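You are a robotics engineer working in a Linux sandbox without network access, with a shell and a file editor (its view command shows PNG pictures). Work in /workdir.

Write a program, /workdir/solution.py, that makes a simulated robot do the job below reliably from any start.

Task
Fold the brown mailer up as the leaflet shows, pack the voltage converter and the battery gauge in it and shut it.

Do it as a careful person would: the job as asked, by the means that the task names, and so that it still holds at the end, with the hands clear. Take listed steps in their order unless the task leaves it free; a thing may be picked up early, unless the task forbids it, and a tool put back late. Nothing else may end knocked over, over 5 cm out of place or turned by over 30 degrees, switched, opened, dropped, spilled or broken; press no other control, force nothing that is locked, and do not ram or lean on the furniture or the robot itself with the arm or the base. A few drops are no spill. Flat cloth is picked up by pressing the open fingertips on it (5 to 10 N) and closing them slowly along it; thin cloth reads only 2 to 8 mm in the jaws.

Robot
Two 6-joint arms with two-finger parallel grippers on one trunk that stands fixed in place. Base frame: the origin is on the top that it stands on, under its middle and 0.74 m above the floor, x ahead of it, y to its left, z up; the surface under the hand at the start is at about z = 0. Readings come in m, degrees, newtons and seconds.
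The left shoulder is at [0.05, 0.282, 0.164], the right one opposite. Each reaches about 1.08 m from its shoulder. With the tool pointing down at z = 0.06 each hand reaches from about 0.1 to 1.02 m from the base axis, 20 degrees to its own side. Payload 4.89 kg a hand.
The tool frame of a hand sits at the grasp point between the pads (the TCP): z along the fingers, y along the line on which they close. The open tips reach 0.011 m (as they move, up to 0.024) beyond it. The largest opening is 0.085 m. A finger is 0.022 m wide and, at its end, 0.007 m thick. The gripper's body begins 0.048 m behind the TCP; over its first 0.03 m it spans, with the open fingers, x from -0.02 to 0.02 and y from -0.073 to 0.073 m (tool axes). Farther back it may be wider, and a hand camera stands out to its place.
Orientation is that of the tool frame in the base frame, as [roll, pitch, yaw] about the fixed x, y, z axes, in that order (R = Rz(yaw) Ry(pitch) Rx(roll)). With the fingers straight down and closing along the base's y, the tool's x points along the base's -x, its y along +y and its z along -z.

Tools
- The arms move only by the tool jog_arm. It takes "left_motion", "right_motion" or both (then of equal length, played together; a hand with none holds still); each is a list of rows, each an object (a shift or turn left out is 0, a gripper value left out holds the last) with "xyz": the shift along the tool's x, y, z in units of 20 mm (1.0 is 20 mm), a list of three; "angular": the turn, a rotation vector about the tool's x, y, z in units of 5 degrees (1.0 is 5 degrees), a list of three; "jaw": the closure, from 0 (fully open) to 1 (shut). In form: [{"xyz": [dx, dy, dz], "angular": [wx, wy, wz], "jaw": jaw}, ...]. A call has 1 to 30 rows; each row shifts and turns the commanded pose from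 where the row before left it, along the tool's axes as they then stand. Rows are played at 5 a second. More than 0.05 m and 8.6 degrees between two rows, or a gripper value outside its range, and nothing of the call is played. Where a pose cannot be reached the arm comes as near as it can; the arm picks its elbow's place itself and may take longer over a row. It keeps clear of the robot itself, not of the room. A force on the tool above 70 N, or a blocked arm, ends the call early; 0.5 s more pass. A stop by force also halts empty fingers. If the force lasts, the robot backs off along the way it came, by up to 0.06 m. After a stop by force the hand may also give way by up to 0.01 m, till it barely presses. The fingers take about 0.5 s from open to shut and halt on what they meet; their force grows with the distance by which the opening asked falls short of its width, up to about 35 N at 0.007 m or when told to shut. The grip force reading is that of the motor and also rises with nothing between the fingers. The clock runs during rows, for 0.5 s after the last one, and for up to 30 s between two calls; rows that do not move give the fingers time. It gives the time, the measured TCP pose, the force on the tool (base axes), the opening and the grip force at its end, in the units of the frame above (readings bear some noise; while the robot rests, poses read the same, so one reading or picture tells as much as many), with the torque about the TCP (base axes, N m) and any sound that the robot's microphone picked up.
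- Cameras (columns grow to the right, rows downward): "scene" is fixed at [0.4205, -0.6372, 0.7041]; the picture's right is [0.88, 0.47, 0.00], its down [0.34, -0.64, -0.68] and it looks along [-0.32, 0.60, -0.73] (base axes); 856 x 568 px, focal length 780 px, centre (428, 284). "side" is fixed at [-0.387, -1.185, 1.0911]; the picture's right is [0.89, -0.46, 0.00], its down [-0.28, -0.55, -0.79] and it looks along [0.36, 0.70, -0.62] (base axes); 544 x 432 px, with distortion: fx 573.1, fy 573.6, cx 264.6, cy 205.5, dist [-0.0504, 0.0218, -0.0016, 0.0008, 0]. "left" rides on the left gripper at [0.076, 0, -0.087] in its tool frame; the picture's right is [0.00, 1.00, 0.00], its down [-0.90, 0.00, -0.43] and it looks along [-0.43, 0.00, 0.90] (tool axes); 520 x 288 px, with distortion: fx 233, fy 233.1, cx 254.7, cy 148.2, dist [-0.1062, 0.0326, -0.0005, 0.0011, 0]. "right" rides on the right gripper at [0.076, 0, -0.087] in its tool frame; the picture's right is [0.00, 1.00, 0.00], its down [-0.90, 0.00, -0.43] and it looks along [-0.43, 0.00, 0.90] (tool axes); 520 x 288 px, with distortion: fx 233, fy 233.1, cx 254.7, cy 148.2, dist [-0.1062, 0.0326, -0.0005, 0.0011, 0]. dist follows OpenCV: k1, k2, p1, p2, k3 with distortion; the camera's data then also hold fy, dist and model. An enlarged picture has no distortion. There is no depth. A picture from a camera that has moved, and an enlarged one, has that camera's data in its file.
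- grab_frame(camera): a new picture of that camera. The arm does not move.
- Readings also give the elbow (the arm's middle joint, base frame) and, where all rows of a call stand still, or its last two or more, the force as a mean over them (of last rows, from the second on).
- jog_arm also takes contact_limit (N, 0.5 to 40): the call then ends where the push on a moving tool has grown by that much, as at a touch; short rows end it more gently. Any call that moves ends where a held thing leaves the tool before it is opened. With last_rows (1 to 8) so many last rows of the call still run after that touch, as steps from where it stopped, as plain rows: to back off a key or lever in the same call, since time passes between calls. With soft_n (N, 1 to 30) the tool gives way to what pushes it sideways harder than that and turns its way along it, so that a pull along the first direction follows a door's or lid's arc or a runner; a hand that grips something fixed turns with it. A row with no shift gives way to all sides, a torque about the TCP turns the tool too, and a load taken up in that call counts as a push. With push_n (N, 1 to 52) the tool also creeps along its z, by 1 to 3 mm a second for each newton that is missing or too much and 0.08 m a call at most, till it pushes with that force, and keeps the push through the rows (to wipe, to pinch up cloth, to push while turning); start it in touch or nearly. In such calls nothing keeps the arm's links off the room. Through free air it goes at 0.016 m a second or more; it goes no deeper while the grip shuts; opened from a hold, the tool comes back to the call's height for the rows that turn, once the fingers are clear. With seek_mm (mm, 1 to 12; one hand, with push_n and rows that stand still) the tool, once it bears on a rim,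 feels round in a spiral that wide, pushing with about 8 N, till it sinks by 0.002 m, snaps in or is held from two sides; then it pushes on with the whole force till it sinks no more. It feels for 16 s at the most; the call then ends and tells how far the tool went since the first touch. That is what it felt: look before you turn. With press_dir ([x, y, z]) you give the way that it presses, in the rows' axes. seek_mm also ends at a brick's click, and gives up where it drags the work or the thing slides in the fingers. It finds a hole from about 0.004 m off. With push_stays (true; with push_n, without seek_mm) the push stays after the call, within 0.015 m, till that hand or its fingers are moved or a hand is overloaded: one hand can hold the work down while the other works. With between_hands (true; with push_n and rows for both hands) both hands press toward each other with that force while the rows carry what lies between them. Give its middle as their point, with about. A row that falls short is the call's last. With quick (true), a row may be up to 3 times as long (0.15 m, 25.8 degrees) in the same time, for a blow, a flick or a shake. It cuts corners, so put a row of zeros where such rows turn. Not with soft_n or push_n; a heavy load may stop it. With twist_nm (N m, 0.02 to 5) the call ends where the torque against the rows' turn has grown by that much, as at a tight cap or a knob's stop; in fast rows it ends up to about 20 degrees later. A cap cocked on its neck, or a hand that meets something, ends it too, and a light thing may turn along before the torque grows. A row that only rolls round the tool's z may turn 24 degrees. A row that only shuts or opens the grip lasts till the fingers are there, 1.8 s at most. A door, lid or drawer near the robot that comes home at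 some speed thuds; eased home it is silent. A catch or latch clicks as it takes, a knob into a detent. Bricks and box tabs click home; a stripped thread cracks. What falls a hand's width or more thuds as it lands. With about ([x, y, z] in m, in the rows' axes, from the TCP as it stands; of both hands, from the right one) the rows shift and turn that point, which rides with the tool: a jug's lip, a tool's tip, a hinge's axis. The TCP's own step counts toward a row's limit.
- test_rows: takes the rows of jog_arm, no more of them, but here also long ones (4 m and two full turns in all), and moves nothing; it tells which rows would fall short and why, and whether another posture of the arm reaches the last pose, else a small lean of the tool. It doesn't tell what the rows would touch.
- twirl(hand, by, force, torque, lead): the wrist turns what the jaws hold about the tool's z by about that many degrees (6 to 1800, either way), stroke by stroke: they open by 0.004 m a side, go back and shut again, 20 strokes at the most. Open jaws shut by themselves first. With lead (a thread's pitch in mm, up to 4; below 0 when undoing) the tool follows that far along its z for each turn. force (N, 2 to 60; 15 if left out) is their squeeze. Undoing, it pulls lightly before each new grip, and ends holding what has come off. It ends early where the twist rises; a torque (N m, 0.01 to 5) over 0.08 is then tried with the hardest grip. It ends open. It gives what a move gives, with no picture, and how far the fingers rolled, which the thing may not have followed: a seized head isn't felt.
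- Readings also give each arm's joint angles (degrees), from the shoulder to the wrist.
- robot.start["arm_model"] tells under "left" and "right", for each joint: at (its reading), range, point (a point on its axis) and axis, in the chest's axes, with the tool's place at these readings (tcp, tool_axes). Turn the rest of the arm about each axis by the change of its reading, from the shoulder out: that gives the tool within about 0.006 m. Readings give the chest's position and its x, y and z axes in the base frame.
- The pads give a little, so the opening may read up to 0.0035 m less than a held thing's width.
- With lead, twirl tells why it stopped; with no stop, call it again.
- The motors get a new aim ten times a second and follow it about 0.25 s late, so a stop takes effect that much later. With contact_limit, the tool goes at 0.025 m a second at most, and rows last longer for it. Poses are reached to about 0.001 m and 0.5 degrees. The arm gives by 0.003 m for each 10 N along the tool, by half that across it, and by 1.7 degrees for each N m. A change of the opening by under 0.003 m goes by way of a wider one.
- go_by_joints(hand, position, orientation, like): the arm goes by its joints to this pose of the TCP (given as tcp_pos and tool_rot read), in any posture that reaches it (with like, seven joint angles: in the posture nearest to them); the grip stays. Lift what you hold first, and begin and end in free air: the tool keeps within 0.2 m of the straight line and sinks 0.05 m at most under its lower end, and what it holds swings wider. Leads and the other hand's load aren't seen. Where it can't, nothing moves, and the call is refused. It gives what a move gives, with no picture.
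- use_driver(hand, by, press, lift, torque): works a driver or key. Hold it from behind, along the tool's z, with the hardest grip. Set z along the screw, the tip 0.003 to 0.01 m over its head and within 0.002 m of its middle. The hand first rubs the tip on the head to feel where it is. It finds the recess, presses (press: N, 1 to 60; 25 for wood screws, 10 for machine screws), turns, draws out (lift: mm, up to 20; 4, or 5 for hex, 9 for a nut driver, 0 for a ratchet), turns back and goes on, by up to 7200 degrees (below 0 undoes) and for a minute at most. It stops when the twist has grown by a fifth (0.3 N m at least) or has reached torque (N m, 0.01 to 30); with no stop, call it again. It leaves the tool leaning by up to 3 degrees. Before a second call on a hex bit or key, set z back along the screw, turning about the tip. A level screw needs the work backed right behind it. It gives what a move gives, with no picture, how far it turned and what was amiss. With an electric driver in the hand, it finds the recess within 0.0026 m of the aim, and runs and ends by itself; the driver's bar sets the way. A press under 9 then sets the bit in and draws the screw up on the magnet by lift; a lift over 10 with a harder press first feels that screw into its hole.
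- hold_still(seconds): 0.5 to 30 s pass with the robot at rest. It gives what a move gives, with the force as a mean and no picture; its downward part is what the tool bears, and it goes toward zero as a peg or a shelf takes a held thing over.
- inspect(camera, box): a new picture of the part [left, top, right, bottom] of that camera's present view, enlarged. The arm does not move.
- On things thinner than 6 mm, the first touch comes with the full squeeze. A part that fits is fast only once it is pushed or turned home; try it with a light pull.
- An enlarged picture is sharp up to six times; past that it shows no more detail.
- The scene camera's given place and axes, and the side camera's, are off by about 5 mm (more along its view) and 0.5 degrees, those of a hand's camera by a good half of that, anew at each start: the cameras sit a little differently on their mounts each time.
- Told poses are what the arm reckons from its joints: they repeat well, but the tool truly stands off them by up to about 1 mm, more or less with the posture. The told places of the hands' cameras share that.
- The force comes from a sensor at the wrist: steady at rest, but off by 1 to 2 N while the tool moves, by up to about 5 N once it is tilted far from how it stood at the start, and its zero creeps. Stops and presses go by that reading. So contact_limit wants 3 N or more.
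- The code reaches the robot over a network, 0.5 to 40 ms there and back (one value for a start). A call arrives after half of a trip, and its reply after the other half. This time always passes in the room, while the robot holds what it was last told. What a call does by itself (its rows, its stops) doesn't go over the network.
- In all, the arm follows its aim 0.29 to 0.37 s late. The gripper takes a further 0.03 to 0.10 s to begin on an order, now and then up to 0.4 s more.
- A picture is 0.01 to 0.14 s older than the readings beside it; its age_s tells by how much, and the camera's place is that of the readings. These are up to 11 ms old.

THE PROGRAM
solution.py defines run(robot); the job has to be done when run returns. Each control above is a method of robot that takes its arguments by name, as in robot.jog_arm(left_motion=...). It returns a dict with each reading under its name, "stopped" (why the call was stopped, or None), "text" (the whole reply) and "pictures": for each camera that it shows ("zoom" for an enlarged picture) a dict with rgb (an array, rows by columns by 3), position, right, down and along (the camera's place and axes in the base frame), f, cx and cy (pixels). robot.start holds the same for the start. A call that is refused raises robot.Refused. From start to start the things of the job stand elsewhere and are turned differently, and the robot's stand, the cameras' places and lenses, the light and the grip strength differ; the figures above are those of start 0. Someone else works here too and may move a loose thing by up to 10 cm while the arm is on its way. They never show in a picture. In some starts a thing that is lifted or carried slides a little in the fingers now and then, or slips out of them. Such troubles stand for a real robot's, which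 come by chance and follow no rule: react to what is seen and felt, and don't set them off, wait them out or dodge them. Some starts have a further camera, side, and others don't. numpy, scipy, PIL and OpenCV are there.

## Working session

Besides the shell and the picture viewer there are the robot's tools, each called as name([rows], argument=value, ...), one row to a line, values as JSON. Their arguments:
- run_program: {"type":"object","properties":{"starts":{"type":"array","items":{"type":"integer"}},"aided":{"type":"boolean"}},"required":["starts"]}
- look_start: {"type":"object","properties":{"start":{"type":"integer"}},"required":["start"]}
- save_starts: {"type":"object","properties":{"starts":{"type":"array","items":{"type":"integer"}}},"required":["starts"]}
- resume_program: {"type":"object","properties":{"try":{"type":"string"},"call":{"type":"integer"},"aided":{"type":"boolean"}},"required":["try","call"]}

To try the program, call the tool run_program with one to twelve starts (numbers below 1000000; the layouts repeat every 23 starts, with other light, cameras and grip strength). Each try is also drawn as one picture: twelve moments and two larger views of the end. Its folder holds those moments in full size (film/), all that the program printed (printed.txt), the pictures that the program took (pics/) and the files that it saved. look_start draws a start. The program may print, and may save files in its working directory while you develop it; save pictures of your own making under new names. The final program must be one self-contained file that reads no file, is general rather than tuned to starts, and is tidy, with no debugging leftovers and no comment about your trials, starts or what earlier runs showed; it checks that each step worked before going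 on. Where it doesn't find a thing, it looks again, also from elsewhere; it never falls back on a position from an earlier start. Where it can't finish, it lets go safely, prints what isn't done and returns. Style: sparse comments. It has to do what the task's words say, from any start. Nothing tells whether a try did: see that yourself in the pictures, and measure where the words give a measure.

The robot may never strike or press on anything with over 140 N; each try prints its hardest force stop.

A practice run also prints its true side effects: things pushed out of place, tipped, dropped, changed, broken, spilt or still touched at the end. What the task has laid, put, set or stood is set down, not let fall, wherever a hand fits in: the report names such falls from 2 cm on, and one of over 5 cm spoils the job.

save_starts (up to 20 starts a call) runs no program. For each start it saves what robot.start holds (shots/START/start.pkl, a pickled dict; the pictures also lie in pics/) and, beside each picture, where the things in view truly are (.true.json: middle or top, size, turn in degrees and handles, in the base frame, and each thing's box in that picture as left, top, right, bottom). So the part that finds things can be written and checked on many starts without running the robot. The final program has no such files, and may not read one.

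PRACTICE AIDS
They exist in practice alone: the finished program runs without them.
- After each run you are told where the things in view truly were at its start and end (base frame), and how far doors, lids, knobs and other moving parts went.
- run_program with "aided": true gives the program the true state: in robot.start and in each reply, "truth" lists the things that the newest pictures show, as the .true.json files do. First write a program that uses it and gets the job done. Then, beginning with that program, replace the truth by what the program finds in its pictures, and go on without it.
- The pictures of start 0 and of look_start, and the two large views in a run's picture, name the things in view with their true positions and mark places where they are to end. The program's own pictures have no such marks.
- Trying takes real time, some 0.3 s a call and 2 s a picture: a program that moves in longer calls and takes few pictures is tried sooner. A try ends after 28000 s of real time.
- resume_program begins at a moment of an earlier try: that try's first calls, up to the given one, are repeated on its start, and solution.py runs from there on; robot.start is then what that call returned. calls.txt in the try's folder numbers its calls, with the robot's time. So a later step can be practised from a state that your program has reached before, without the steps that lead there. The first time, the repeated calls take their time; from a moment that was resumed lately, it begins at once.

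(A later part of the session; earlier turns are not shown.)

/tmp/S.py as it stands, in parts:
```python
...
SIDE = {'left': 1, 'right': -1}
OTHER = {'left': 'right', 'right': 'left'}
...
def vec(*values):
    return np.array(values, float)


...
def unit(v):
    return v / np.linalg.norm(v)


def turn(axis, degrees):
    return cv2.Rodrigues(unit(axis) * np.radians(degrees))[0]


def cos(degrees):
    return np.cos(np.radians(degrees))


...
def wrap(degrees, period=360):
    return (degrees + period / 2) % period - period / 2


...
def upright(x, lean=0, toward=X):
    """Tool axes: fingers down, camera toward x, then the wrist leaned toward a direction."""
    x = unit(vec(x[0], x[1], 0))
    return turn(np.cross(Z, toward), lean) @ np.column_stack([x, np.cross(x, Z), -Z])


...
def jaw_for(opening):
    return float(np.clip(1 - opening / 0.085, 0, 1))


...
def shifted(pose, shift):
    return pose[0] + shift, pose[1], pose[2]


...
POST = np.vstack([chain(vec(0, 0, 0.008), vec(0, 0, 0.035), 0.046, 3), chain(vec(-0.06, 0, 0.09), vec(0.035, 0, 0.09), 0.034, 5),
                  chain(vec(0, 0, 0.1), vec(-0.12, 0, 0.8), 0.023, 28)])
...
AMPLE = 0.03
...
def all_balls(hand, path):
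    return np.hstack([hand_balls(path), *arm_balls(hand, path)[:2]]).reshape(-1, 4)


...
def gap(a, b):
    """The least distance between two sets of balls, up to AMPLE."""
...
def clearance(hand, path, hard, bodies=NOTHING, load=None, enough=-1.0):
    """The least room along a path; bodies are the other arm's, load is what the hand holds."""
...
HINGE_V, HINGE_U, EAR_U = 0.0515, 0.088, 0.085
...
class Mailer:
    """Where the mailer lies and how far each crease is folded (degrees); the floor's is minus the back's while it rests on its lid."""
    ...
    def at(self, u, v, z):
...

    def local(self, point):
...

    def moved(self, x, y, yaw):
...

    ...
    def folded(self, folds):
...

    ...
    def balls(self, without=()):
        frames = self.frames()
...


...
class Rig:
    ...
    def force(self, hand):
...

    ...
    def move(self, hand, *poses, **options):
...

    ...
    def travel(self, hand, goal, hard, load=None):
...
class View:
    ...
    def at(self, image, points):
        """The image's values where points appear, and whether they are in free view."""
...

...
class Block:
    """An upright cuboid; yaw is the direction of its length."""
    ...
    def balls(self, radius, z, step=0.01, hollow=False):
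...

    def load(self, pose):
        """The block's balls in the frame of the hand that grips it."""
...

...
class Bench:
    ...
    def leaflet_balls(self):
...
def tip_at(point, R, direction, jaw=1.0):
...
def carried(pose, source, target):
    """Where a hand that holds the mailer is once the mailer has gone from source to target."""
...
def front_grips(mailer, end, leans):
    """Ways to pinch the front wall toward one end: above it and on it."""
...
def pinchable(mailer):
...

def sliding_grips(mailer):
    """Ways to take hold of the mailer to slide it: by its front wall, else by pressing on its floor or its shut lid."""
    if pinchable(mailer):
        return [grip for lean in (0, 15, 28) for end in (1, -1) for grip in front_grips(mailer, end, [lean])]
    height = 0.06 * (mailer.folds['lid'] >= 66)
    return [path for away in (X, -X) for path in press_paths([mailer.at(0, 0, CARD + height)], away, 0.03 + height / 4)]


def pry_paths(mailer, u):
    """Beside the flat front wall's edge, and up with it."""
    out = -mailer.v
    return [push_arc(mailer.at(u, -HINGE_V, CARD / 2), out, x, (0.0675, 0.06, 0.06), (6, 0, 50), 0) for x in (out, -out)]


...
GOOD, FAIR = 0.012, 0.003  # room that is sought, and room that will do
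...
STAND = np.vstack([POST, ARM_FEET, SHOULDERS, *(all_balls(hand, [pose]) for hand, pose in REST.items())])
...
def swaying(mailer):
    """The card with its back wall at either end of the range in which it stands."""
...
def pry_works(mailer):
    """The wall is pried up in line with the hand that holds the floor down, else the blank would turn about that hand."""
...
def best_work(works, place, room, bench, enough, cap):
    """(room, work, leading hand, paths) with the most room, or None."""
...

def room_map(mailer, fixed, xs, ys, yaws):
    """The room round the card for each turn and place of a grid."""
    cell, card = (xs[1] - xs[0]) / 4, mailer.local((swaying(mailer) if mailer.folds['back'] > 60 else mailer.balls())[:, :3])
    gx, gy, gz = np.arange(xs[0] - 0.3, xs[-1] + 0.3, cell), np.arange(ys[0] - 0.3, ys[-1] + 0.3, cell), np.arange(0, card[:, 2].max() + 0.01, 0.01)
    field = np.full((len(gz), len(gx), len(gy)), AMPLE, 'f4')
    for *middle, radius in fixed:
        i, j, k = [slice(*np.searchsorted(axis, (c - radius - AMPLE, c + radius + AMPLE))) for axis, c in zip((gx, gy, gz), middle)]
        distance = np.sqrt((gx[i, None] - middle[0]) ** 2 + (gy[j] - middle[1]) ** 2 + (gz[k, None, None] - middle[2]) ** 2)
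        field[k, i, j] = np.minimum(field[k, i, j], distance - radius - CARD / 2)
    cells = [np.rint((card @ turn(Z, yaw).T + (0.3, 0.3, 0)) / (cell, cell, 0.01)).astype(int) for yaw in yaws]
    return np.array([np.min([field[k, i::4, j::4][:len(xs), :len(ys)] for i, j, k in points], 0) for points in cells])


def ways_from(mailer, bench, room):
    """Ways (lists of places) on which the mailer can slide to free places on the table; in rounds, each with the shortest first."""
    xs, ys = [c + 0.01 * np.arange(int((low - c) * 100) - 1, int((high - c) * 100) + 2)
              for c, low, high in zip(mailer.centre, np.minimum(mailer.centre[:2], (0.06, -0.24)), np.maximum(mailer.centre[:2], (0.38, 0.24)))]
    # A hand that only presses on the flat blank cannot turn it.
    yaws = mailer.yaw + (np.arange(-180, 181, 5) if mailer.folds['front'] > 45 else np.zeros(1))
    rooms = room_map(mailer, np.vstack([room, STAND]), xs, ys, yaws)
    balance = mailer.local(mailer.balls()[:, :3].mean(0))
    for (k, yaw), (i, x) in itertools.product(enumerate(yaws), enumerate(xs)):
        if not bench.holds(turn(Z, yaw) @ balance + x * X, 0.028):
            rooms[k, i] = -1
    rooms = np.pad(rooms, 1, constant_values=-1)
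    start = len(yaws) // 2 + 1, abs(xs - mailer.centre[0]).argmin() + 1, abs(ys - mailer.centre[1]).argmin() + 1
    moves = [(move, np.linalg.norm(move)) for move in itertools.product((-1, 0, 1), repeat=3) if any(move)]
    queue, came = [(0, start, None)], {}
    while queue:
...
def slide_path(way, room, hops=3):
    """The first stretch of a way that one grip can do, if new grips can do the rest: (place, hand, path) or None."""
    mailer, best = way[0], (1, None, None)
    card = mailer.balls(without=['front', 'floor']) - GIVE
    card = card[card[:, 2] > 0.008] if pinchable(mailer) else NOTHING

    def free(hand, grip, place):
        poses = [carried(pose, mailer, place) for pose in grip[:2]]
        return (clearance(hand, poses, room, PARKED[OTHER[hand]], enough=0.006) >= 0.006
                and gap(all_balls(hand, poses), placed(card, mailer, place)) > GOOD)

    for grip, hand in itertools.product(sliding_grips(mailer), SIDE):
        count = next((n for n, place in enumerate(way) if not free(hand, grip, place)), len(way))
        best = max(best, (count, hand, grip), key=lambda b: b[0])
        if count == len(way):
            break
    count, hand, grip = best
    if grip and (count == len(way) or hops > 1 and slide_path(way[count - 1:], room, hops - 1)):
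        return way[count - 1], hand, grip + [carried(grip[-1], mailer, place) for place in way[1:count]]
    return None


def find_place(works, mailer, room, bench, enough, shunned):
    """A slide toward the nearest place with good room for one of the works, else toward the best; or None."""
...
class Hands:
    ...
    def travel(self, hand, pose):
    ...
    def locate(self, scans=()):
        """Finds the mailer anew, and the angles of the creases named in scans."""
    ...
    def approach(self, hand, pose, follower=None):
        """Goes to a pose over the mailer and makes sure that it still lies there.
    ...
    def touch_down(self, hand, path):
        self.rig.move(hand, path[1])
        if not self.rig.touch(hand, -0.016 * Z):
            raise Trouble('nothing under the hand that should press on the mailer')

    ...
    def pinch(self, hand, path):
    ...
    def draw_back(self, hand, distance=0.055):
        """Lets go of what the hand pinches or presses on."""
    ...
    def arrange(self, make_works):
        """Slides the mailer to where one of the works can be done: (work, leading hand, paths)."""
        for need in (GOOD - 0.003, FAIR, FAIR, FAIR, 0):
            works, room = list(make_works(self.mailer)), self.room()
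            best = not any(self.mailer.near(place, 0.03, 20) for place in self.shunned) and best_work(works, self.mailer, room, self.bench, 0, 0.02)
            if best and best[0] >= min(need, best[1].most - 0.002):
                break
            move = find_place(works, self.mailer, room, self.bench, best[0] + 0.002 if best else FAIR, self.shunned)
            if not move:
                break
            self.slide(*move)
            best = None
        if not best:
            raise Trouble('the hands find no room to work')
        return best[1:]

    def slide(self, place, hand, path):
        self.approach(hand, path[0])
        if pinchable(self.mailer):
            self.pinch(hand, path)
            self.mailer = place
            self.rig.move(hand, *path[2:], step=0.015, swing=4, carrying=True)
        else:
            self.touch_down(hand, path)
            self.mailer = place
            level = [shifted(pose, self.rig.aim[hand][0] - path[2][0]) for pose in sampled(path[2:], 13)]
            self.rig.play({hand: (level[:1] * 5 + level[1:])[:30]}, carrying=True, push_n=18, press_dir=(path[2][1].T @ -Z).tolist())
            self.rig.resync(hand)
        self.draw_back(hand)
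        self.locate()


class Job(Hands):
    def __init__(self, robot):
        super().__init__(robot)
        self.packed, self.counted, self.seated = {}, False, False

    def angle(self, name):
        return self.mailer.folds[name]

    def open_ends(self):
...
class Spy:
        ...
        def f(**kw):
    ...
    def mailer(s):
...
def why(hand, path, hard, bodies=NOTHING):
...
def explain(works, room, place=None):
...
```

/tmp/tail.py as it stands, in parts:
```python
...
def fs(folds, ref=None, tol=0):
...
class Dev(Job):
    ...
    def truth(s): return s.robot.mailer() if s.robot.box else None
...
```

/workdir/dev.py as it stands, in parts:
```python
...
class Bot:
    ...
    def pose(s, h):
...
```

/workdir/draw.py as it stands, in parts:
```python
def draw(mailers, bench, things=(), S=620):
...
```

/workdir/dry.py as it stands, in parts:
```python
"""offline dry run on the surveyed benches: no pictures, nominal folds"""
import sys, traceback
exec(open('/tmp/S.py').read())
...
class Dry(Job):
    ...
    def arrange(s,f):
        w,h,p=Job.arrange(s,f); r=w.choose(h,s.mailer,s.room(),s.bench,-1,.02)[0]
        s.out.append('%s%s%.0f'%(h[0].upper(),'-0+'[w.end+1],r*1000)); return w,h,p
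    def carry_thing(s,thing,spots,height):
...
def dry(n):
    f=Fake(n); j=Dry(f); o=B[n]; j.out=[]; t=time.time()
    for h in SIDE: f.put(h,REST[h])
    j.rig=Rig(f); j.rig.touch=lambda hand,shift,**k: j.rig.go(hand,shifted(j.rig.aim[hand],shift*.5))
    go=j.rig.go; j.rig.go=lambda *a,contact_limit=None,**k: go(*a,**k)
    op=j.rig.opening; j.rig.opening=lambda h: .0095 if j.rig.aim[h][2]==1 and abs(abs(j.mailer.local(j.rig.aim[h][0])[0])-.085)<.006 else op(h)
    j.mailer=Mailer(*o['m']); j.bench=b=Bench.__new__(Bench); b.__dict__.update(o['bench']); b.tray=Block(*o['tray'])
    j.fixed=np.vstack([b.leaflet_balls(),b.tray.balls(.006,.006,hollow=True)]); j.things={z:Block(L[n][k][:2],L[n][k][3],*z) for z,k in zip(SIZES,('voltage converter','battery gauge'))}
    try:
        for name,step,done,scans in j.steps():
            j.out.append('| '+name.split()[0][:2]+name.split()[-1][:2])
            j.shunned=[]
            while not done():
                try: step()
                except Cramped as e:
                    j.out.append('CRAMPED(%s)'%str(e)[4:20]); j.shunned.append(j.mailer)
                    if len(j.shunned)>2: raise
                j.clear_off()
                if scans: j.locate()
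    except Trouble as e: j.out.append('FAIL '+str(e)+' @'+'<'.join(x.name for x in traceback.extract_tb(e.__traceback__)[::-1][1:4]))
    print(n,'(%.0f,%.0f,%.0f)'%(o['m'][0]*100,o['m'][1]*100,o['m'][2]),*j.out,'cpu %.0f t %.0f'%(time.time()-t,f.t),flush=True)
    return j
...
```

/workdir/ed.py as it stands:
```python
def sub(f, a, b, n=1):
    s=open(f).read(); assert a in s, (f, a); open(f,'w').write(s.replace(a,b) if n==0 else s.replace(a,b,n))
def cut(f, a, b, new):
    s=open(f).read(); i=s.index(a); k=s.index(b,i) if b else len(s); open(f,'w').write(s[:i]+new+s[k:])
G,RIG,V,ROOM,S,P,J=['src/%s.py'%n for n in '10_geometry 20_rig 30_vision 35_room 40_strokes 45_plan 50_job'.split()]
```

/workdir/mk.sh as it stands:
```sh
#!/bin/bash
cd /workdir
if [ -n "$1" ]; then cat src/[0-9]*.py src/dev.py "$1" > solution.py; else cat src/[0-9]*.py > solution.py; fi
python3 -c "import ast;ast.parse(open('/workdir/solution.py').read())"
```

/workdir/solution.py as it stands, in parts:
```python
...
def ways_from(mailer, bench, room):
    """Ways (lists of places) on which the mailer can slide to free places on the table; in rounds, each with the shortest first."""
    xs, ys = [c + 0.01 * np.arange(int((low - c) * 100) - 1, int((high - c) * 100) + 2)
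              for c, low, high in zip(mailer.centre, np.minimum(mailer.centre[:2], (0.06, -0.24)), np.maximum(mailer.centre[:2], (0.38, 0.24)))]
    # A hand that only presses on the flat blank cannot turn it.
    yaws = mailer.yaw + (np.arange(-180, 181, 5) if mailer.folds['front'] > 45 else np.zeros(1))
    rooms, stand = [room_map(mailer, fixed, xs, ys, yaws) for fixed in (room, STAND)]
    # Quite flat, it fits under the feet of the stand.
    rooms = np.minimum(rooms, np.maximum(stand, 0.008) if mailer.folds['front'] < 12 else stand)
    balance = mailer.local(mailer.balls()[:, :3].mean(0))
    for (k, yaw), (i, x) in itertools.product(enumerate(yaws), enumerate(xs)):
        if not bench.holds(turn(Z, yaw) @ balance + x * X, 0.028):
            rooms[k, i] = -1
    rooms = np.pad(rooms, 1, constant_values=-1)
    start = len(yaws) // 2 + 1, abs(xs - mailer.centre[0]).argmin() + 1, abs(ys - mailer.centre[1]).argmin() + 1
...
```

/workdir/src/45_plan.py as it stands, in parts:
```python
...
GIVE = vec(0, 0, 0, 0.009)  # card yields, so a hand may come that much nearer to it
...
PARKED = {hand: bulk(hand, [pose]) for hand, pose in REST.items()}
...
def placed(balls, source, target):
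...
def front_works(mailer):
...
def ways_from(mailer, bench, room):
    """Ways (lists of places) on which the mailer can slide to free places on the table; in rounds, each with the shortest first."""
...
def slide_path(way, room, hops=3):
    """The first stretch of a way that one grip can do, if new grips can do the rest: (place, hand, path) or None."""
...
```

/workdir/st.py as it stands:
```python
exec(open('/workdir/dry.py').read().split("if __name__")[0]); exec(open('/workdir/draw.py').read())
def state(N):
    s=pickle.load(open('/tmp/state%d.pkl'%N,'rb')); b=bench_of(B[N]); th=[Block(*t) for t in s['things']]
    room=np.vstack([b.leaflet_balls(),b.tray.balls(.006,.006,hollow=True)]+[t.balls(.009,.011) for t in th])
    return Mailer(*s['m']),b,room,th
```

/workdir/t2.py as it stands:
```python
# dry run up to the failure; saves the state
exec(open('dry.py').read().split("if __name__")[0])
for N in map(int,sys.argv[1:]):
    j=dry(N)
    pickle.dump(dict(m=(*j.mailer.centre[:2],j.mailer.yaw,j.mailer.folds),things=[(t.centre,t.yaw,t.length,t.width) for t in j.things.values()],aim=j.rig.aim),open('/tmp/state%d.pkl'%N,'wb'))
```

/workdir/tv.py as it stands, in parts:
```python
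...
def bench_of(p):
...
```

```bash
cd /workdir; export OMP_NUM_THREADS=1; cat /tmp/dry_b.txt; cat > /tmp/q.py <<'E'
from ed import *
cut(S,"def sliding_grips(mailer):","def pry_paths",'''def sliding_grips(mailer, direction):
    """Ways to take hold of the mailer to slide it: by its front wall, else with both fingertips behind an edge."""
    if pinchable(mailer):
        return [grip for lean in (0, 15, 28) for end in (1, -1) for grip in front_grips(mailer, end, [lean])]
    shut, front = mailer.folds['lid'] >= 66, HINGE_V + 0.0595 * cos(mailer.folds['front'])
    u, middle, back = (0.0895, 0, HINGE_V) if shut else (0.2117, 0.008, 0.263)
    edges = ((u, middle), mailer.u), ((-u, middle), -mailer.u), ((0, back), mailer.v), ((0, -front), -mailer.v)
    return [[tip_at(mailer.at(*spot, z) + away * out, upright(x * out, lean if shut else -lean, out), -out, jaw_for(0.06))
             for away, z in ((0.014, 0.04), (0.014, 0.01), (0, 0))]
            for spot, out in edges if out @ direction < -0.9 for lean in (0, 15) for x in (1, -1)]


''')
sub(P,"""    # A hand that only presses on the flat blank cannot turn it.
    yaws = mailer.yaw + (np.arange(-180, 181, 5) if mailer.folds['front'] > 45 else np.zeros(1))""","""    yaws = mailer.yaw + (np.arange(-180, 181, 5) if pinchable(mailer) else np.zeros(1))""")
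sub(P,"itertools.product(sliding_grips(mailer), SIDE)","itertools.product(sliding_grips(mailer, unit(way[-1].centre - mailer.centre + 1e-9)), SIDE)")
cut(J,"    def slide(self, place, hand, path):","class Job(Hands)",'''    def slide(self, place, hand, path):
        rig = self.rig
        self.approach(hand, path[0])
        if pinchable(self.mailer):
            self.pinch(hand, path)
            self.mailer = place
            rig.move(hand, *path[2:], step=0.015, swing=4, carrying=True)
        else:
            self.touch_down(hand, path)
            self.mailer, start = place, shifted(rig.aim[hand], 0.001 * Z)
            rig.move(hand, start, *[shifted(pose, (start[0] - pose[0])[2] * Z) for pose in (path[2], path[-1])], step=0.006)
            rig.move(hand, shifted(rig.aim[hand], path[0][0] - path[2][0]), step=0.01)
        self.draw_back(hand)
        self.locate()


''')
E
PYTHONPATH=. python3 /tmp/q.py; grep -n "nothing under the hand" src/50_job.py; sed -i "s/nothing under the hand that should press on the mailer/the hand met nothing on its way down/" src/50_job.py; ./mk.sh e0.py; cp solution.py /tmp/S.py; cat > /tmp/q.py <<'E'
exec(open('/workdir/st.py').read())
s=pickle.load(open('runs/060_start39/d01_survey.pkl','rb')); b=bench_of(s)
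th=[Block((.30,-.32),0,.058,.032),Block((.01,-.227),0,.064,.04)]
room=np.vstack([b.leaflet_balls(),b.tray.balls(.006,.006,hollow=True)]+[t.balls(.009,.011) for t in th])
for m in Mailer(*s['prior']),Mailer(.14,.136,-110):
    t=time.time(); r=find_place(list(pry_works(m)),m,room,b,FAIR,[])
    print(r and (r[0].centre,r[1],r[2][2][0],r[2][2][1][:,2], best_work(list(pry_works(m)),r[0],room,b,0,.02)[0]),time.time()-t)
E
python3 /tmp/q.py
```

```text
0 (15,13,-64) | clpl [l (30,-34)] | prwa L09 | fowa L-10 | crwa ->l(13,10,-59) L-11 | fowa ->r(20,4,-29) R+16 | roen ->r(24,3,-69) R+6 ->l(30,14,71) R-18 | papa R06 [r (29,12)] R06 [r (30,17)] | bewi R-16 L+11 | befl ->l(20,12,81) R-14 | shli ->l(24,10,81) R-8 L+15 cpu 130 t 1099
18 (14,11,-101) | clpl | prwa ->l(14,17,-101) L013 | fowa ->l(14,16,-101) L+5 | crwa ->l(14,14,-106) ->l(12,12,-81) L-9 | fowa ->r(19,5,-26) R+10 | roen ->r(23,8,-66) R+3 ->l(30,18,74) R-18 | papa [l (26,-34)] L06 [r (30,20)] R04 [r (29,15)] | bewi R-16 ->l(30,18,69) L+16 | befl ->l(27,13,79) R-14 | shli R-8 R-14 cpu 327 t 1227
6 (16,14,-99) | clpl [l (28,-34)] | prwa L09 | fowa L+9 | crwa ->l(13,10,-89) L-9 | fowa ->r(19,8,-44) R+7 | roen ->l(28,15,76) R-18 ->l(35,13,236) R+13 | papa R06 [l (34,11)] L06 [l (37,16)] | bewi R+16 L-16 | befl ->l(35,17,266) R+13 | shli R+7 L+12 cpu 140 t 1132
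123:            raise Trouble('nothing under the hand that should press on the mailer')Traceback (most recent call last):
  File "/tmp/q.py", line 7, in <module>
    print(r and (r[0].centre,r[1],r[2][2][0],r[2][2][1][:,2], best_work(list(pry_works(m)),r[0],room,b,0,.02)[0]),time.time()-t)
                                                              ~~~~~~~~~~~~~~~~~~~~~~~~~~~~~~~~~~~~~~~~~~~~~~~^^^
TypeError: 'NoneType' object is not subscriptable
```

```bash
cd /workdir; export OMP_NUM_THREADS=1; pkill -f t2.py; cat > /tmp/q.py <<'E'
exec(open('/workdir/st.py').read())
s=pickle.load(open('runs/060_start39/d01_survey.pkl','rb')); b=bench_of(s)
th=[Block((.30,-.32),0,.058,.032),Block((.01,-.227),0,.064,.04)]
room=np.vstack([b.leaflet_balls(),b.tray.balls(.006,.006,hollow=True)]+[t.balls(.009,.011) for t in th])
for m in Mailer(*s['prior']),Mailer(.14,.136,-110):
  for k in range(3):
    t=time.time(); r=find_place(list(pry_works(m)),m,room,b,FAIR,[])
    w=r and best_work(list(pry_works(m)),r[0],room,b,0,.02)
    print(r and (r[0].centre,r[1],r[2][2][0],r[2][2][1][:,2], w and w[0]),time.time()-t)
    if not r or w: break
    m=r[0]
E
python3 /tmp/q.py
```

```text
(array([0.1303, 0.1422, 0.    ]), 'right', array([ 0.1057, -0.1329,  0.0199]), array([-0.0505, -0.2538, -0.9659]), None) 9.56537652015686
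(array([0.1303, 0.1622, 0.    ]), 'right', array([ 0.0947, -0.0778,  0.0176]), array([ 0.,  0., -1.]), np.float64(0.004774663121166924)) 8.157348871231079
(array([0.14 , 0.146, 0.   ]), 'right', array([ 0.0713, -0.076 ,  0.0176]), array([ 0.,  0., -1.]), np.float64(0.004987834791961953)) 22.041953325271606
```

```bash
cd /workdir; export OMP_NUM_THREADS=1; cat > /tmp/q.py <<'E'
from ed import *
sub(P,"""def room_map(mailer, fixed, xs, ys, yaws):
    \"\"\"The room round the card for each turn and place of a grid.\"\"\"
    cell, card = (xs[1] - xs[0]) / 4, mailer.local((swaying(mailer) if mailer.folds['back'] > 60 else mailer.balls())[:, :3])
""","""def room_map(card, fixed, xs, ys, yaws):
    \"\"\"The room round points of the card for each turn and place of a grid.\"\"\"
    if not len(card):
        return np.full((len(yaws), len(xs), len(ys)), AMPLE)
    cell = (xs[1] - xs[0]) / 4
""")
cut(P,"    rooms, stand = [room_map","    balance =","""    card = mailer.local((swaying(mailer) if mailer.folds['back'] > 60 else mailer.balls())[:, :3])
    flat = card[:, 2] < 0.005
    # Card that lies flat fits under the feet of the stand, though it had better keep off.
    rooms = np.min([room_map(card, room, xs, ys, yaws), room_map(card[~flat], STAND, xs, ys, yaws),
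                    np.maximum(room_map(card[flat], STAND, xs, ys, yaws), 0.008)], 0)
""")
E
PYTHONPATH=. python3 /tmp/q.py; ./mk.sh e0.py; cp solution.py /tmp/S.py; sed -i "s/s.out.append('%s%s%.0f'%(h\[0\].upper(),'-0+'\[w.end+1\],r\*1000)); return/s.out.append('%s%s%.0f%s'%(h[0].upper(),'-0+'[w.end+1],r*1000,''.join('.%d'%[q is k for q in st.paths].index(True) for st,k in zip(w.steps,p)) if len(p)>4 else '')); return/" dry.py; (python3 t2.py 18 0 > /tmp/dry_a.txt 2>&1 &); (python3 t2.py 16 6 > /tmp/dry_b.txt 2>&1 &) ; sleep 280; cat /tmp/dry_?.txt
```

```text
18 (14,11,-101) | clpl | prwa FAIL the hands find no room to work @arrange<pry_front<dry cpu 31 t 0
0 (15,13,-64) | clpl [l (30,-34)] | prwa ->r(14,21,-64) NOLOOK L016 NOLOOK | fowa FAIL the hands find no room to work @arrange<fold_front<dry cpu 94 t 80
16 (14,8,-101) | clpl [r (30,-32)] | prwa ->r(13,14,-101) ->r(13,16,-101) L04 | fowa L+4 | crwa FAIL the hands find no room to work @arrange<crease_back<dry cpu 150 t 208
```

```bash
cd /workdir; export OMP_NUM_THREADS=1; cat /tmp/dry_b.txt | tail -1; pkill -f t2.py; cat > /tmp/q.py <<'E'
from ed import *
cut(S,"    shut, front = mailer.folds['lid'] >= 66","def pry_paths",'''    front = HINGE_V + 0.0595 * cos(mailer.folds['front'])
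    if mailer.folds['front'] > 45:
        spots, jaw, leans = ((0.0895, 0), (-0.0895, 0), (0, HINGE_V), (0, -front)), jaw_for(0.06), (0, 15)
    else:
        spots, jaw, leans = ((0.2117, 0.035), (-0.2117, 0.035), (0, 0.263), (0.02, -front)), 1, (0, -12, -24)
    return [[tip_at(mailer.at(*spot, z) + away * out, upright(turn(Z, roll) @ out, lean, out), -out, jaw) for away, z in ((0.014, 0.04), (0.014, 0.01), (0, 0))]
            for spot, out in zip(spots, (mailer.u, -mailer.u, mailer.v, -mailer.v)) if out @ direction < -0.9
            for lean in leans for roll in (0, 180, 90, 270)[:4 if jaw == 1 else 2]]


''')
sub(S,"else with both fingertips behind an edge","else with the fingertips behind an edge")
sub(J,"for need in (GOOD - 0.003, FAIR, FAIR, FAIR, 0):","for need in (GOOD - 0.003 if pinchable(self.mailer) else FAIR, FAIR, FAIR, FAIR, 0):")
E
PYTHONPATH=. python3 /tmp/q.py; ./mk.sh e0.py; cp solution.py /tmp/S.py; sed -i "s/            j.out.append('| '+name/            if os.environ.get('V'): print(n,*j.out,flush=True)\n            j.out.append('| '+name/; s/^import sys, traceback/import sys, traceback, os/" dry.py; (V=1 python3 t2.py 18 0 > /tmp/dry_a.txt 2>&1 &); (V=1 python3 t2.py 16 6 > /tmp/dry_b.txt 2>&1 &) ; sleep 200; tail -qn1 /tmp/dry_?.txt
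```

```text
16 (14,8,-101) | clpl [r (30,-32)] | prwa ->r(13,14,-101) ->r(13,16,-101) L04 | fowa L+4 | crwa FAIL the hands find no room to work @arrange<crease_back<dry cpu 150 t 208
0 | clpl [l (30,-34)] | prwa L09 | fowa L-10 | crwa ->l(14,11,-54) L-5 | fowa ->l(32,11,91) L+13
16 | clpl [r (30,-32)] | prwa ->r(12,17,-101) L012 | fowa L+4 | crwa ->l(12,16,-96) ->l(12,12,-81) ->l(12,11,-81) L-12 | fowa ->l(17,17,19) NOLOOK ->l(32,7,89) L+7
```

```bash
cd /workdir; export OMP_NUM_THREADS=1; tail -qn1 /tmp/dry_?.txt; ls runs/060_start23/*.pkl | tr '\n' ' '; cat > b1.py <<'E'
def ways(m):
    a = [m.moved(*(vec(*m.centre[:2]) * (1 - t) + vec(.23, .125) * t), m.yaw + (-150 - m.yaw) * t) for t in np.linspace(0, 1, 18)]
    return a + [a[-1].moved(*(a[-1].centre + a[-1].u * d)[:2], -150) for d in np.arange(.01, .125, .01)]
def body(job):
    rig = job.rig; job.robot.grab_frame(camera='left'); m = job.mailer
    way = ways(m); place, hand, path = slide_path(way, job.room(), 1)
    job.travel(hand, path[0]); job.pinch(hand, path)
    for k in range(3, len(path), 2):
        rig.move(hand, *path[k - 1:k + 1], step=.015, swing=4, carrying=True); t = job.truth(); w = way[k - 2]
        print(k, 'gap flat %.0f raised %.0f' % (1000 * gap(w.balls(), POST), 1000 * gap(w.balls()[w.balls()[:, 2] > .005], POST)), ((t.centre - w.centre)[:2] * 1000).round(), round(wrap(t.yaw - w.yaw)), rig.force(hand).round(1), fs(t.folds, m.folds, 2))
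E
cat > /tmp/q.py <<'E'
exec(open('/workdir/st.py').read()); exec(open('b1.py').read())
s=pickle.load(open('runs/060_start23/d01_survey.pkl','rb')); b=bench_of(s)
room=np.vstack([b.leaflet_balls(),b.tray.balls(.006,.006,hollow=True)])
m=Mailer(.212,.082,-65,{'back':89,'front':73,('back ear',1):-33,('back ear',-1):-33})
w=ways(m); print([round(1000*gap(x.balls(),room)) for x in w],[round(1000*gap(x.balls(),POST)) for x in w]); r=slide_path(w,room,1); print(r and r[1])
E
python3 /tmp/q.py; grep -n "^\[220\]" runs/060_start23/log.txt; python3 - <<'E'
import pickle,glob
for p in sorted(glob.glob('/workdir/runs/060_start23/d*locate.pkl'))[:9]:
    d=pickle.load(open(p,'rb')); print(p[-14:],d['truth'][:3])
E
```

```text
0 | clpl [l (30,-34)] | prwa L09 | fowa L-10 | crwa ->l(14,11,-54) L-5 | fowa ->l(32,11,91) L+13
16 | clpl [r (30,-32)] | prwa ->r(12,17,-101) L012 | fowa L+4 | crwa ->l(12,16,-96) ->l(12,12,-81) ->l(12,11,-81) L-12 | fowa ->l(17,17,19) NOLOOK ->l(32,7,89) L+7
runs/060_start23/d01_survey.pkl runs/060_start23/d02_thing.pkl runs/060_start23/d03_locate.pkl runs/060_start23/d04_stock.pkl runs/060_start23/d05_confirm.pkl runs/060_start23/d06_locate.pkl runs/060_start23/d07_confirm.pkl runs/060_start23/d08_locate.pkl runs/060_start23/d09_confirm.pkl runs/060_start23/d10_locate.pkl runs/060_start23/d11_confirm.pkl runs/060_start23/d12_locate.pkl runs/060_start23/d13_confirm.pkl runs/060_start23/d14_locate.pkl runs/060_start23/d15_confirm.pkl runs/060_start23/d16_locate.pkl runs/060_start23/d17_confirm.pkl runs/060_start23/d18_locate.pkl runs/060_start23/d19_confirm.pkl runs/060_start23/d20_locate.pkl runs/060_start23/d21_confirm.pkl runs/060_start23/d22_locate.pkl runs/060_start23/d23_confirm.pkl runs/060_start23/d24_locate.pkl runs/060_start23/d25_confirm.pkl runs/060_start23/d26_locate.pkl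 runs/060_start23/d27_confirm.pkl runs/060_start23/d28_locate.pkl runs/060_start23/d29_confirm.pkl [30, 30, 30, 30, 30, 30, 30, 30, 30, 30, 30, 30, 30, 30, 15, -2, -14, -20, -17, -12, -5, 2, 10, 19, 28, 30, 30, 30, 30, 30] [30, 30, 30, 30, 30, 30, 30, 30, 30, 30, 30, 30, 27, 11, -2, -6, -1, 0, -10, -19, -29, -37, -41, -39, -39, -38, -37, -38, -39, -39]
None
32:[220] t=676   seen err 1.0 0.4 0.2  moved 0 -1 0 agree 0.30 | true  | est 
33:[220] t=676   plan right 1 room 3 [6, 0, 2, 0, 0, 11] cpu 346
d03_locate.pkl (np.float64(0.148), np.float64(0.132), -64.0)
d06_locate.pkl (np.float64(0.151), np.float64(0.133), -64.0)
d08_locate.pkl (np.float64(0.152), np.float64(0.134), -64.0)
d10_locate.pkl (np.float64(0.163), np.float64(0.124), -54.0)
d12_locate.pkl (np.float64(0.16348733072447366), np.float64(0.12417443891251768), -54.0)
d14_locate.pkl (np.float64(0.19368741951165977), np.float64(0.06418516205902858), -25.0)
d16_locate.pkl (np.float64(0.192), np.float64(0.062), -25.0)
d18_locate.pkl (np.float64(0.212), np.float64(0.082), -65.0)
d20_locate.pkl (np.float64(0.207), np.float64(0.096), -64.0)
```

```bash
cd /workdir; export OMP_NUM_THREADS=1; sed -i 's/vec(.23, .125)/vec(.19, .10)/; s/np.arange(.01, .125, .01)/np.arange(.01, .065, .01)/' b1.py; python3 /tmp/q.py; python3 mkres.py 060_start23 18 b1.py
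```

```text
[30, 30, 30, 30, 30, 30, 30, 30, 30, 30, 30, 30, 30, 30, 30, 24, 15, 7, 16, 24, 30, 30, 30, 30] [30, 30, 30, 30, 30, 30, 30, 30, 30, 30, 30, 29, 13, -5, -24, -40, -39, -41, -39, -39, -38, -39, -40, -40]
None
```

```bash
cd /workdir; export OMP_NUM_THREADS=1; cat >> /tmp/q.py <<'E'
card=m.balls(without=['front','floor'])-GIVE; card=card[card[:,2]>.008]
for gi,g in enumerate(sliding_grips(m,X)):
  for h in SIDE:
    ok=''
    for p in w:
        poses=[carried(q,m,p) for q in g[:2]]
        ok+='.' if clearance(h,poses,room,PARKED[OTHER[h]])>=.006 and gap(all_balls(h,poses),placed(card,m,p))>GOOD else 'x'
    if ok[0]=='.': print(gi,h,ok)
E
python3 /tmp/q.py; tail -qn1 /tmp/dry_?.txt
```

```text
[30, 30, 30, 30, 30, 30, 30, 30, 30, 30, 30, 30, 30, 30, 30, 24, 15, 7, 16, 24, 30, 30, 30, 30] [30, 30, 30, 30, 30, 30, 30, 30, 30, 30, 30, 29, 13, -5, -24, -40, -39, -41, -39, -39, -38, -39, -40, -40]
None
0 right ...x..xxxxxxxxxxxxxxxxxx
1 left ...x........xxxxxxxxxxxx
1 right ...x..xxxxxxxxxxxxxxxxxx
2 left .......xxxxxxxxxxxxxxxxx
2 right ..xxxxxxxxxxxxxxxxxxxxxx
3 right ..xxxxxxxxxxxxxxxxxxxxxx
4 right ...xxxxxxxxxxxxxxxxxxxxx
5 left ...xxxx.x.......xxxxxx..
5 right ...xxxxxxxxxxxxxxxxxxxxx
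6 left .xxxxxxxxxxxxxxxxxxxxxxx
8 right ....xxxxxxxxxxxxxxxxxxxx
9 left ....xxxxxxxxxx..........
9 right ....xxxxxxxxxxxxxxxxxxxx
0 | clpl [l (30,-34)] | prwa L09 | fowa L-10 | crwa ->l(14,11,-54) L-5 | fowa ->l(32,11,91) L+13
16 | clpl [r (30,-32)] | prwa ->r(12,17,-101) L012 | fowa L+4 | crwa ->l(12,16,-96) ->l(12,12,-81) ->l(12,11,-81) L-12 | fowa ->l(17,17,19) NOLOOK ->l(32,7,89) L+7
```

```bash
cd /workdir; export OMP_NUM_THREADS=1; pkill -f t2.py; cat > /tmp/q.py <<'E'
from ed import *
sub(P,"""    flat = card[:, 2] < 0.005
    # Card that lies flat fits under the feet of the stand, though it had better keep off.
    rooms = np.min([room_map(card, room, xs, ys, yaws), room_map(card[~flat], STAND, xs, ys, yaws),
                    np.maximum(room_map(card[flat], STAND, xs, ys, yaws), 0.008)], 0)
""","""    # The flat blank, and the flat end panels of the standing box, fit under the feet of the stand.
    flat = (card[:, 2] < 0.005) & (mailer.folds['front'] < 12 or mailer.folds['back'] > 60)
    rooms = np.min([room_map(card, room, xs, ys, yaws), room_map(card[~flat], STAND, xs, ys, yaws),
                    np.maximum(room_map(card[flat], STAND, xs, ys, yaws), 0.006)], 0)
""")
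E
PYTHONPATH=. python3 /tmp/q.py; ./mk.sh e0.py; cp solution.py /tmp/S.py; (V=1 python3 t2.py 0 18 > /tmp/dry_a.txt 2>&1 &); (V=1 python3 t2.py 16 6 > /tmp/dry_b.txt 2>&1 &) ; sleep 240; grep -h cpu /tmp/dry_?.txt; tail -qn1 /tmp/dry_?.txt
```

```text
0 (15,13,-64) | clpl [l (30,-34)] | prwa L09 | fowa L-10 | crwa ->l(13,10,-59) L-11 | fowa ->r(20,4,-29) R+16 | roen ->l(27,16,81) R-17.0.1.1.0.0.0 ->l(33,-13,111) L+12.4.3.0.0.2.6 | papa R06 [r (33,-15)] L06 [l (31,-10)] | bewi R-16 L+12 | befl ->l(30,-7,111) L+14 | shli L+8 L+12 cpu 126 t 1053
18 (14,11,-101) | clpl | prwa FAIL the hands find no room to work @arrange<pry_front<dry cpu 29 t 0
16 (14,8,-101) | clpl [r (30,-32)] | prwa ->r(12,17,-101) L012 | fowa L+4 | crwa ->l(13,15,-101) ->l(12,11,-86) L-7 | fowa ->r(18,9,-31) R+3 | roen ->l(26,11,104) R-11.4.3.1.2.0.6 ->l(32,-12,109) L+18.0.3.1.0.0.0 | papa R06 [r (32,-14)] L05 [r (31,-9)] | bewi L+16 R-16 | befl ->l(30,-5,94) R-14 | shli L+8 L+11 cpu 151 t 1181
18 (14,11,-101) | clpl | prwa FAIL the hands find no room to work @arrange<pry_front<dry cpu 29 t 0
6 | clpl [l (28,-34)] | prwa L09 | fowa L+9 | crwa ->l(13,10,-89) L-9 | fowa ->r(19,8,-44) R+7 | roen ->l(26,17,76) R-17.0.2.1.0.2.0 ->l(31,16,246) R+17.0.3.0.0.0.0 | papa ->l(31,16,261) R06 [l (31,14)] L06 [l (32,19)] | bewi R+16 ->l(31,12,236) L-16 | befl ->l(30,6,266) R+14
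```

```bash
cd /workdir; export OMP_NUM_THREADS=1; cat > /tmp/q.py <<'E'
exec(open('/workdir/st.py').read())
m,b,room,th=state(18); print([t.centre for t in th])
explain(pry_works(m),room)
for dx,dy in ((0,.04),(0,.06),(-.01,.06),(0,.08),(-.02,.07)):
    p=m.moved(m.centre[0]+dx,m.centre[1]+dy,m.yaw); w=best_work(list(pry_works(m)),p,room,b,0,.02); print(dx,dy,w and w[0])
for g in sliding_grips(m,Y):
    print([why(h,[carried(q,m,m.moved(m.centre[0],m.centre[1]+d,m.yaw)) for q in g[:2]],room,PARKED[OTHER[h]]) for h in SIDE for d in (0,.03,.06)])
cv2.imwrite('v.png',draw([m],b,th))
E
python3 /tmp/q.py
```

```text
[array([ 0.237, -0.194,  0.   ]), array([ 0.009, -0.203,  0.   ])]
  end 0 space -21 r#0 card 30 table 29 ; l#0 card 30 hand-post 3
  end 0 space -21 l#0 card 30 table 29 ; r#0 card 30 lower-post -40
  end 0 space -21 r#0 card 30 table 29 ; l#0 card 30 reach -7
  end 0 space -21 l#0 card 30 table 29 ; r#0 card 30 lower-post -12
  end 0 space -21 r#0 card 30 table 29 ; l#0 card 30 hand-post -25
  end 0 space -21 l#0 card 30 table 29 ; r#0 card 30 lower-post -41
  end 0 space -21 r#0 card 30 table 29 ; l#0 card 30 reach -33
  end 0 space -21 l#0 card 30 table 29 ; r#0 card 30 lower-post 16
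0 0.04 None
0 0.06 0.012691359761500468
-0.01 0.06 0.008605206579177816
0 0.08 0.001356390886150667
-0.02 0.07 0.009048515365419703
['hand-other -51', 'hand-other -22', 'hand-other 8', 'reach 28', 'table 29', 'table 29']
['hand-other -3', 'hand-other 27', 'table 29', 'reach 28', 'table 29', 'table 29']
['hand-other 1', 'table 29', 'table 29', 'table 29', 'table 29', 'table 29']
['hand-other 1', 'table 29', 'hand-post 10', 'table 29', 'table 29', 'hand-post 10']
['hand-other -24', 'hand-other 5', 'hand-post 20', 'table 29', 'table 29', 'hand-post 20']
['hand-other 22', 'table 29', 'hand-post 20', 'table 29', 'table 29', 'hand-post 20']
['hand-other 16', 'table 29', 'table 29', 'table 29', 'table 29', 'table 29']
['hand-other 16', 'hand-post 14', 'hand-post -6', 'table 29', 'hand-post 14', 'hand-post -6']
['hand-other 4', 'table 29', 'hand-post 13', 'table 29', 'table 29', 'hand-post 13']
['table 29', 'table 29', 'hand-post 13', 'reach 28', 'reach 23', 'hand-post 13']
['table 29', 'table 29', 'hand-post 24', 'table 29', 'table 29', 'hand-post 24']
['hand-post 17', 'hand-post -5', 'hand-post -17', 'hand-post 17', 'hand-post -5', 'hand-post -17']
```

```bash
cd /workdir; export OMP_NUM_THREADS=1; cat > /tmp/q.py <<'E'
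exec(open('/workdir/st.py').read())
m,b,room,th=state(18); W=list(pry_works(m)); n=0
for way in ways_from(m,b,room):
    d=((way[-1].centre-m.centre)[:2]*100).round(); n+=1
    if -4<=d[0]<=1 and 5<=d[1]<=8:
        w=best_work(W,way[-1],room,b,0,.02); print(d,w and round(w[0]*1000),bool(slide_path(way,room)),round(1000*gap(way[-1].balls(),room)),[tuple(((p.centre-m.centre)[:2]*100).round().astype(int).tolist()) for p in way])
print(n, gap(m.balls(),room))
E
python3 /tmp/q.py; cat /tmp/dry_b.txt | tail -1
```

```text
[-2.  5.] None False 9 [(0, 0), (-1, 1), (-2, 2), (-2, 3), (-2, 4), (-2, 5)]
[-4.  5.] None False 29 [(0, 0), (-1, 1), (-2, 2), (-3, 3), (-4, 4), (-4, 5)]
[-3.  6.] 4 False 19 [(0, 0), (-1, 1), (-2, 2), (-2, 3), (-2, 4), (-3, 5), (-3, 6)]
[-2.  7.] 9 False 8 [(0, 0), (-1, 1), (-2, 2), (-2, 3), (-2, 4), (-2, 5), (-2, 6), (-2, 7)]
[-3.  7.] 10 False 18 [(0, 0), (-1, 1), (-2, 2), (-2, 3), (-2, 4), (-3, 5), (-3, 6), (-3, 7)]
[-4.  7.] 11 False 28 [(0, 0), (-1, 1), (-2, 2), (-2, 3), (-2, 4), (-3, 5), (-4, 6), (-4, 7)]
[-3.  5.] None False 19 [(0, 0), (-1, 1), (-2, 2), (-2, 3), (-2, 4), (-3, 5)]
[-2.  6.] 6 False 9 [(0, 0), (-1, 1), (-2, 2), (-2, 3), (-2, 4), (-2, 5), (-2, 6)]
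[-4.  6.] 2 False 29 [(0, 0), (-1, 1), (-2, 2), (-2, 3), (-2, 4), (-3, 5), (-4, 6)]
[-2.  8.] None True 7 [(0, 0), (-1, 1), (-2, 2), (-2, 3), (-2, 4), (-2, 5), (-2, 6), (-2, 7), (-2, 8)]
[-3.  8.] None False 17 [(0, 0), (-1, 1), (-2, 2), (-2, 3), (-2, 4), (-3, 5), (-3, 6), (-3, 7), (-3, 8)]
[-4.  8.] 1 False 27 [(0, 0), (-1, 1), (-2, 2), (-2, 3), (-2, 4), (-3, 5), (-4, 6), (-4, 7), (-4, 8)]
524 -0.007167224723646752
6 (16,14,-99) | clpl [l (28,-34)] | prwa L09 | fowa L+9 | crwa ->l(13,10,-89) L-9 | fowa ->r(19,8,-44) R+7 | roen ->l(26,17,76) R-17.0.2.1.0.2.0 ->l(31,16,246) R+17.0.3.0.0.0.0 | papa ->l(31,16,261) R06 [l (31,14)] L06 [l (32,19)] | bewi R+16 ->l(31,12,236) L-16 | befl ->l(30,6,266) R+14 | shli R+7 R+15 cpu 122 t 1136
```

```bash
cd /workdir; export OMP_NUM_THREADS=1; sed -i 's/if out @ direction < -0.9$/if out @ direction < -0.85/' src/40_strokes.py; grep -c "0.85$" src/40_strokes.py; ./mk.sh e0.py; cp solution.py /tmp/S.py; (V=1 python3 t2.py 18 > /tmp/dry_a.txt 2>&1 &); (python3 t2.py 8 20 > /tmp/dry_b.txt 2>&1 &) ; sleep 200; tail -qn1 /tmp/dry_a.txt; cat /tmp/dry_b.txt
```

```text
1
18 (14,11,-101) | clpl | prwa ->r(12,18,-101) L09 | fowa L+0 | crwa ->l(14,15,-101) ->l(13,11,-86) L-15 | fowa ->r(19,6,-26) R+11 | roen ->l(27,20,89) R-15.0.1.0.0.0.0 ->l(28,13,239) R+8.0.3.1.0.0.0 | papa [l (26,-34)] L07 [l (30,14)] ->l(25,13,249) R04 [r (25,10)] | bewi R+16 ->l(25,3,254) L-16 | befl ->l(27,1,254) R+14 | shli R+7 R+15 cpu 180 t 1219
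8 (14,-19,109) | clpl [l (26,30)] | prwa L020 | fowa R-4 | crwa ->l(28,-14,34) L+20 | fowa ->l(27,-20,4) L+16 | roen ->l(30,-15,79) L+15.0.3.0.0.0.0 ->r(29,-14,-61) L-14.0.3.0.0.0.0 | papa ->r(29,-11,-61) L06 [l (28,-9)] ->r(29,-8,-61) L04 [r (31,-10)] | bewi R+16 L-16 | befl ->r(26,-3,-81) L-14 | shli R+7 R+15 cpu 100 t 1113
20 (18,-10,58) | clpl | prwa L020 | fowa R-20 | crwa L+19 | fowa ->l(27,-14,-2) L+18 | roen ->l(29,-15,93) L+18.0.1.0.0.0.0 ->l(24,-5,233) L-18.4.0.0.0.0.6 | papa R07 [r (23,-7)] [l (28,30)] L06 [l (26,-3)] | bewi L-16 ->l(23,0,263) R+16 | befl R+14 | shli R+7 R+12 cpu 99 t 1066
```

```bash
cd /workdir; export OMP_NUM_THREADS=1; cat > /tmp/q.py <<'E'
exec(open('/workdir/st.py').read())
for N,c in ((18,(.142,.106)),(16,(.14,.082))):
  m,b,room,th=state(N); m=Mailer(*c,-101)
  if N==18: th=[Block((.237,-.194),0,.064,.04),Block((.009,-.203),0,.058,.032)]
  else: th=[Block((.30,-.32),0,.058,.032),Block((.01,-.227),0,.064,.04)]
  room=np.vstack([room]+[t.balls(.009,.011) for t in th])
  W=list(pry_works(m)); f=m.folded({'front':17}); F=list(front_works(f))
  for dy in (.05,.06,.07,.08,.09):
    row=[]
    for dx in (-.03,-.02,-.01,0):
        p=m.moved(m.centre[0]+dx,m.centre[1]+dy,m.yaw); w=best_work(W,p,room,b,-.01,.02); g=best_work(F,p.folded({'front':17}),room,b,-.01,.02)
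        row.append('%s/%s/%.0f'%(w and round(w[0]*1000),g and round(g[0]*1000),1000*gap(p.balls(),room)))
    print(N,dy,row)
  explain(F,room,f.moved(m.centre[0]-.02,m.centre[1]+.07,m.yaw))
E
python3 /tmp/q.py
```

```text
18 0.05 ['-6/-5/19', '-4/-4/9', '-1/0/-1', '4/5/-11']
18 0.06 ['4/4/19', '6/6/9', '9/2/-1', '13/0/-11']
18 0.07 ['10/5/18', '9/0/8', '9/0/-2', '11/0/-12']
18 0.08 ['0/-2/17', '-1/-2/7', '0/0/-3', '1/0/-13']
18 0.09 ['-10/-9/18', 'None/-9/8', '-10/-9/-2', '-8/-7/-12']
  end 1 space 16 r#60 card 30 table 29 ; l#6 card 25 reach 23
  end 1 space 16 l#62 card 30 table 29 ; r#0 card 30 lower-post -16
  end -1 space 16 r#60 card 30 table 29 ; l#0 card 30 beside -102
  end -1 space 16 l#60 card 30 table 29 ; r#7 card 25 lower-post 26
16 0.05 ['None/None/17', 'None/None/7', 'None/None/-3', 'None/None/-13']
16 0.06 ['None/None/17', 'None/None/7', 'None/None/-3', '-8/-7/-13']
16 0.07 ['-10/-10/16', '-8/-8/6', '-5/-5/-4', '0/0/-14']
16 0.08 ['0/0/16', '1/2/6', '4/4/-4', '8/1/-14']
16 0.09 ['10/8/16', '12/4/6', '13/0/-4', '14/0/-14']
  end 1 space -8 r#60 card 30 table 29 ; l#0 card 30 reach 21
  end 1 space -8 l#62 card 30 table 29 ; r#0 card 30 lower-post -39
  end -1 space -8 r#60 card 30 table 29 ; l#0 card 30 beside -52
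  end -1 space -8 l#60 card 30 table 29 ; r#8 card 25 lower-post 25
```

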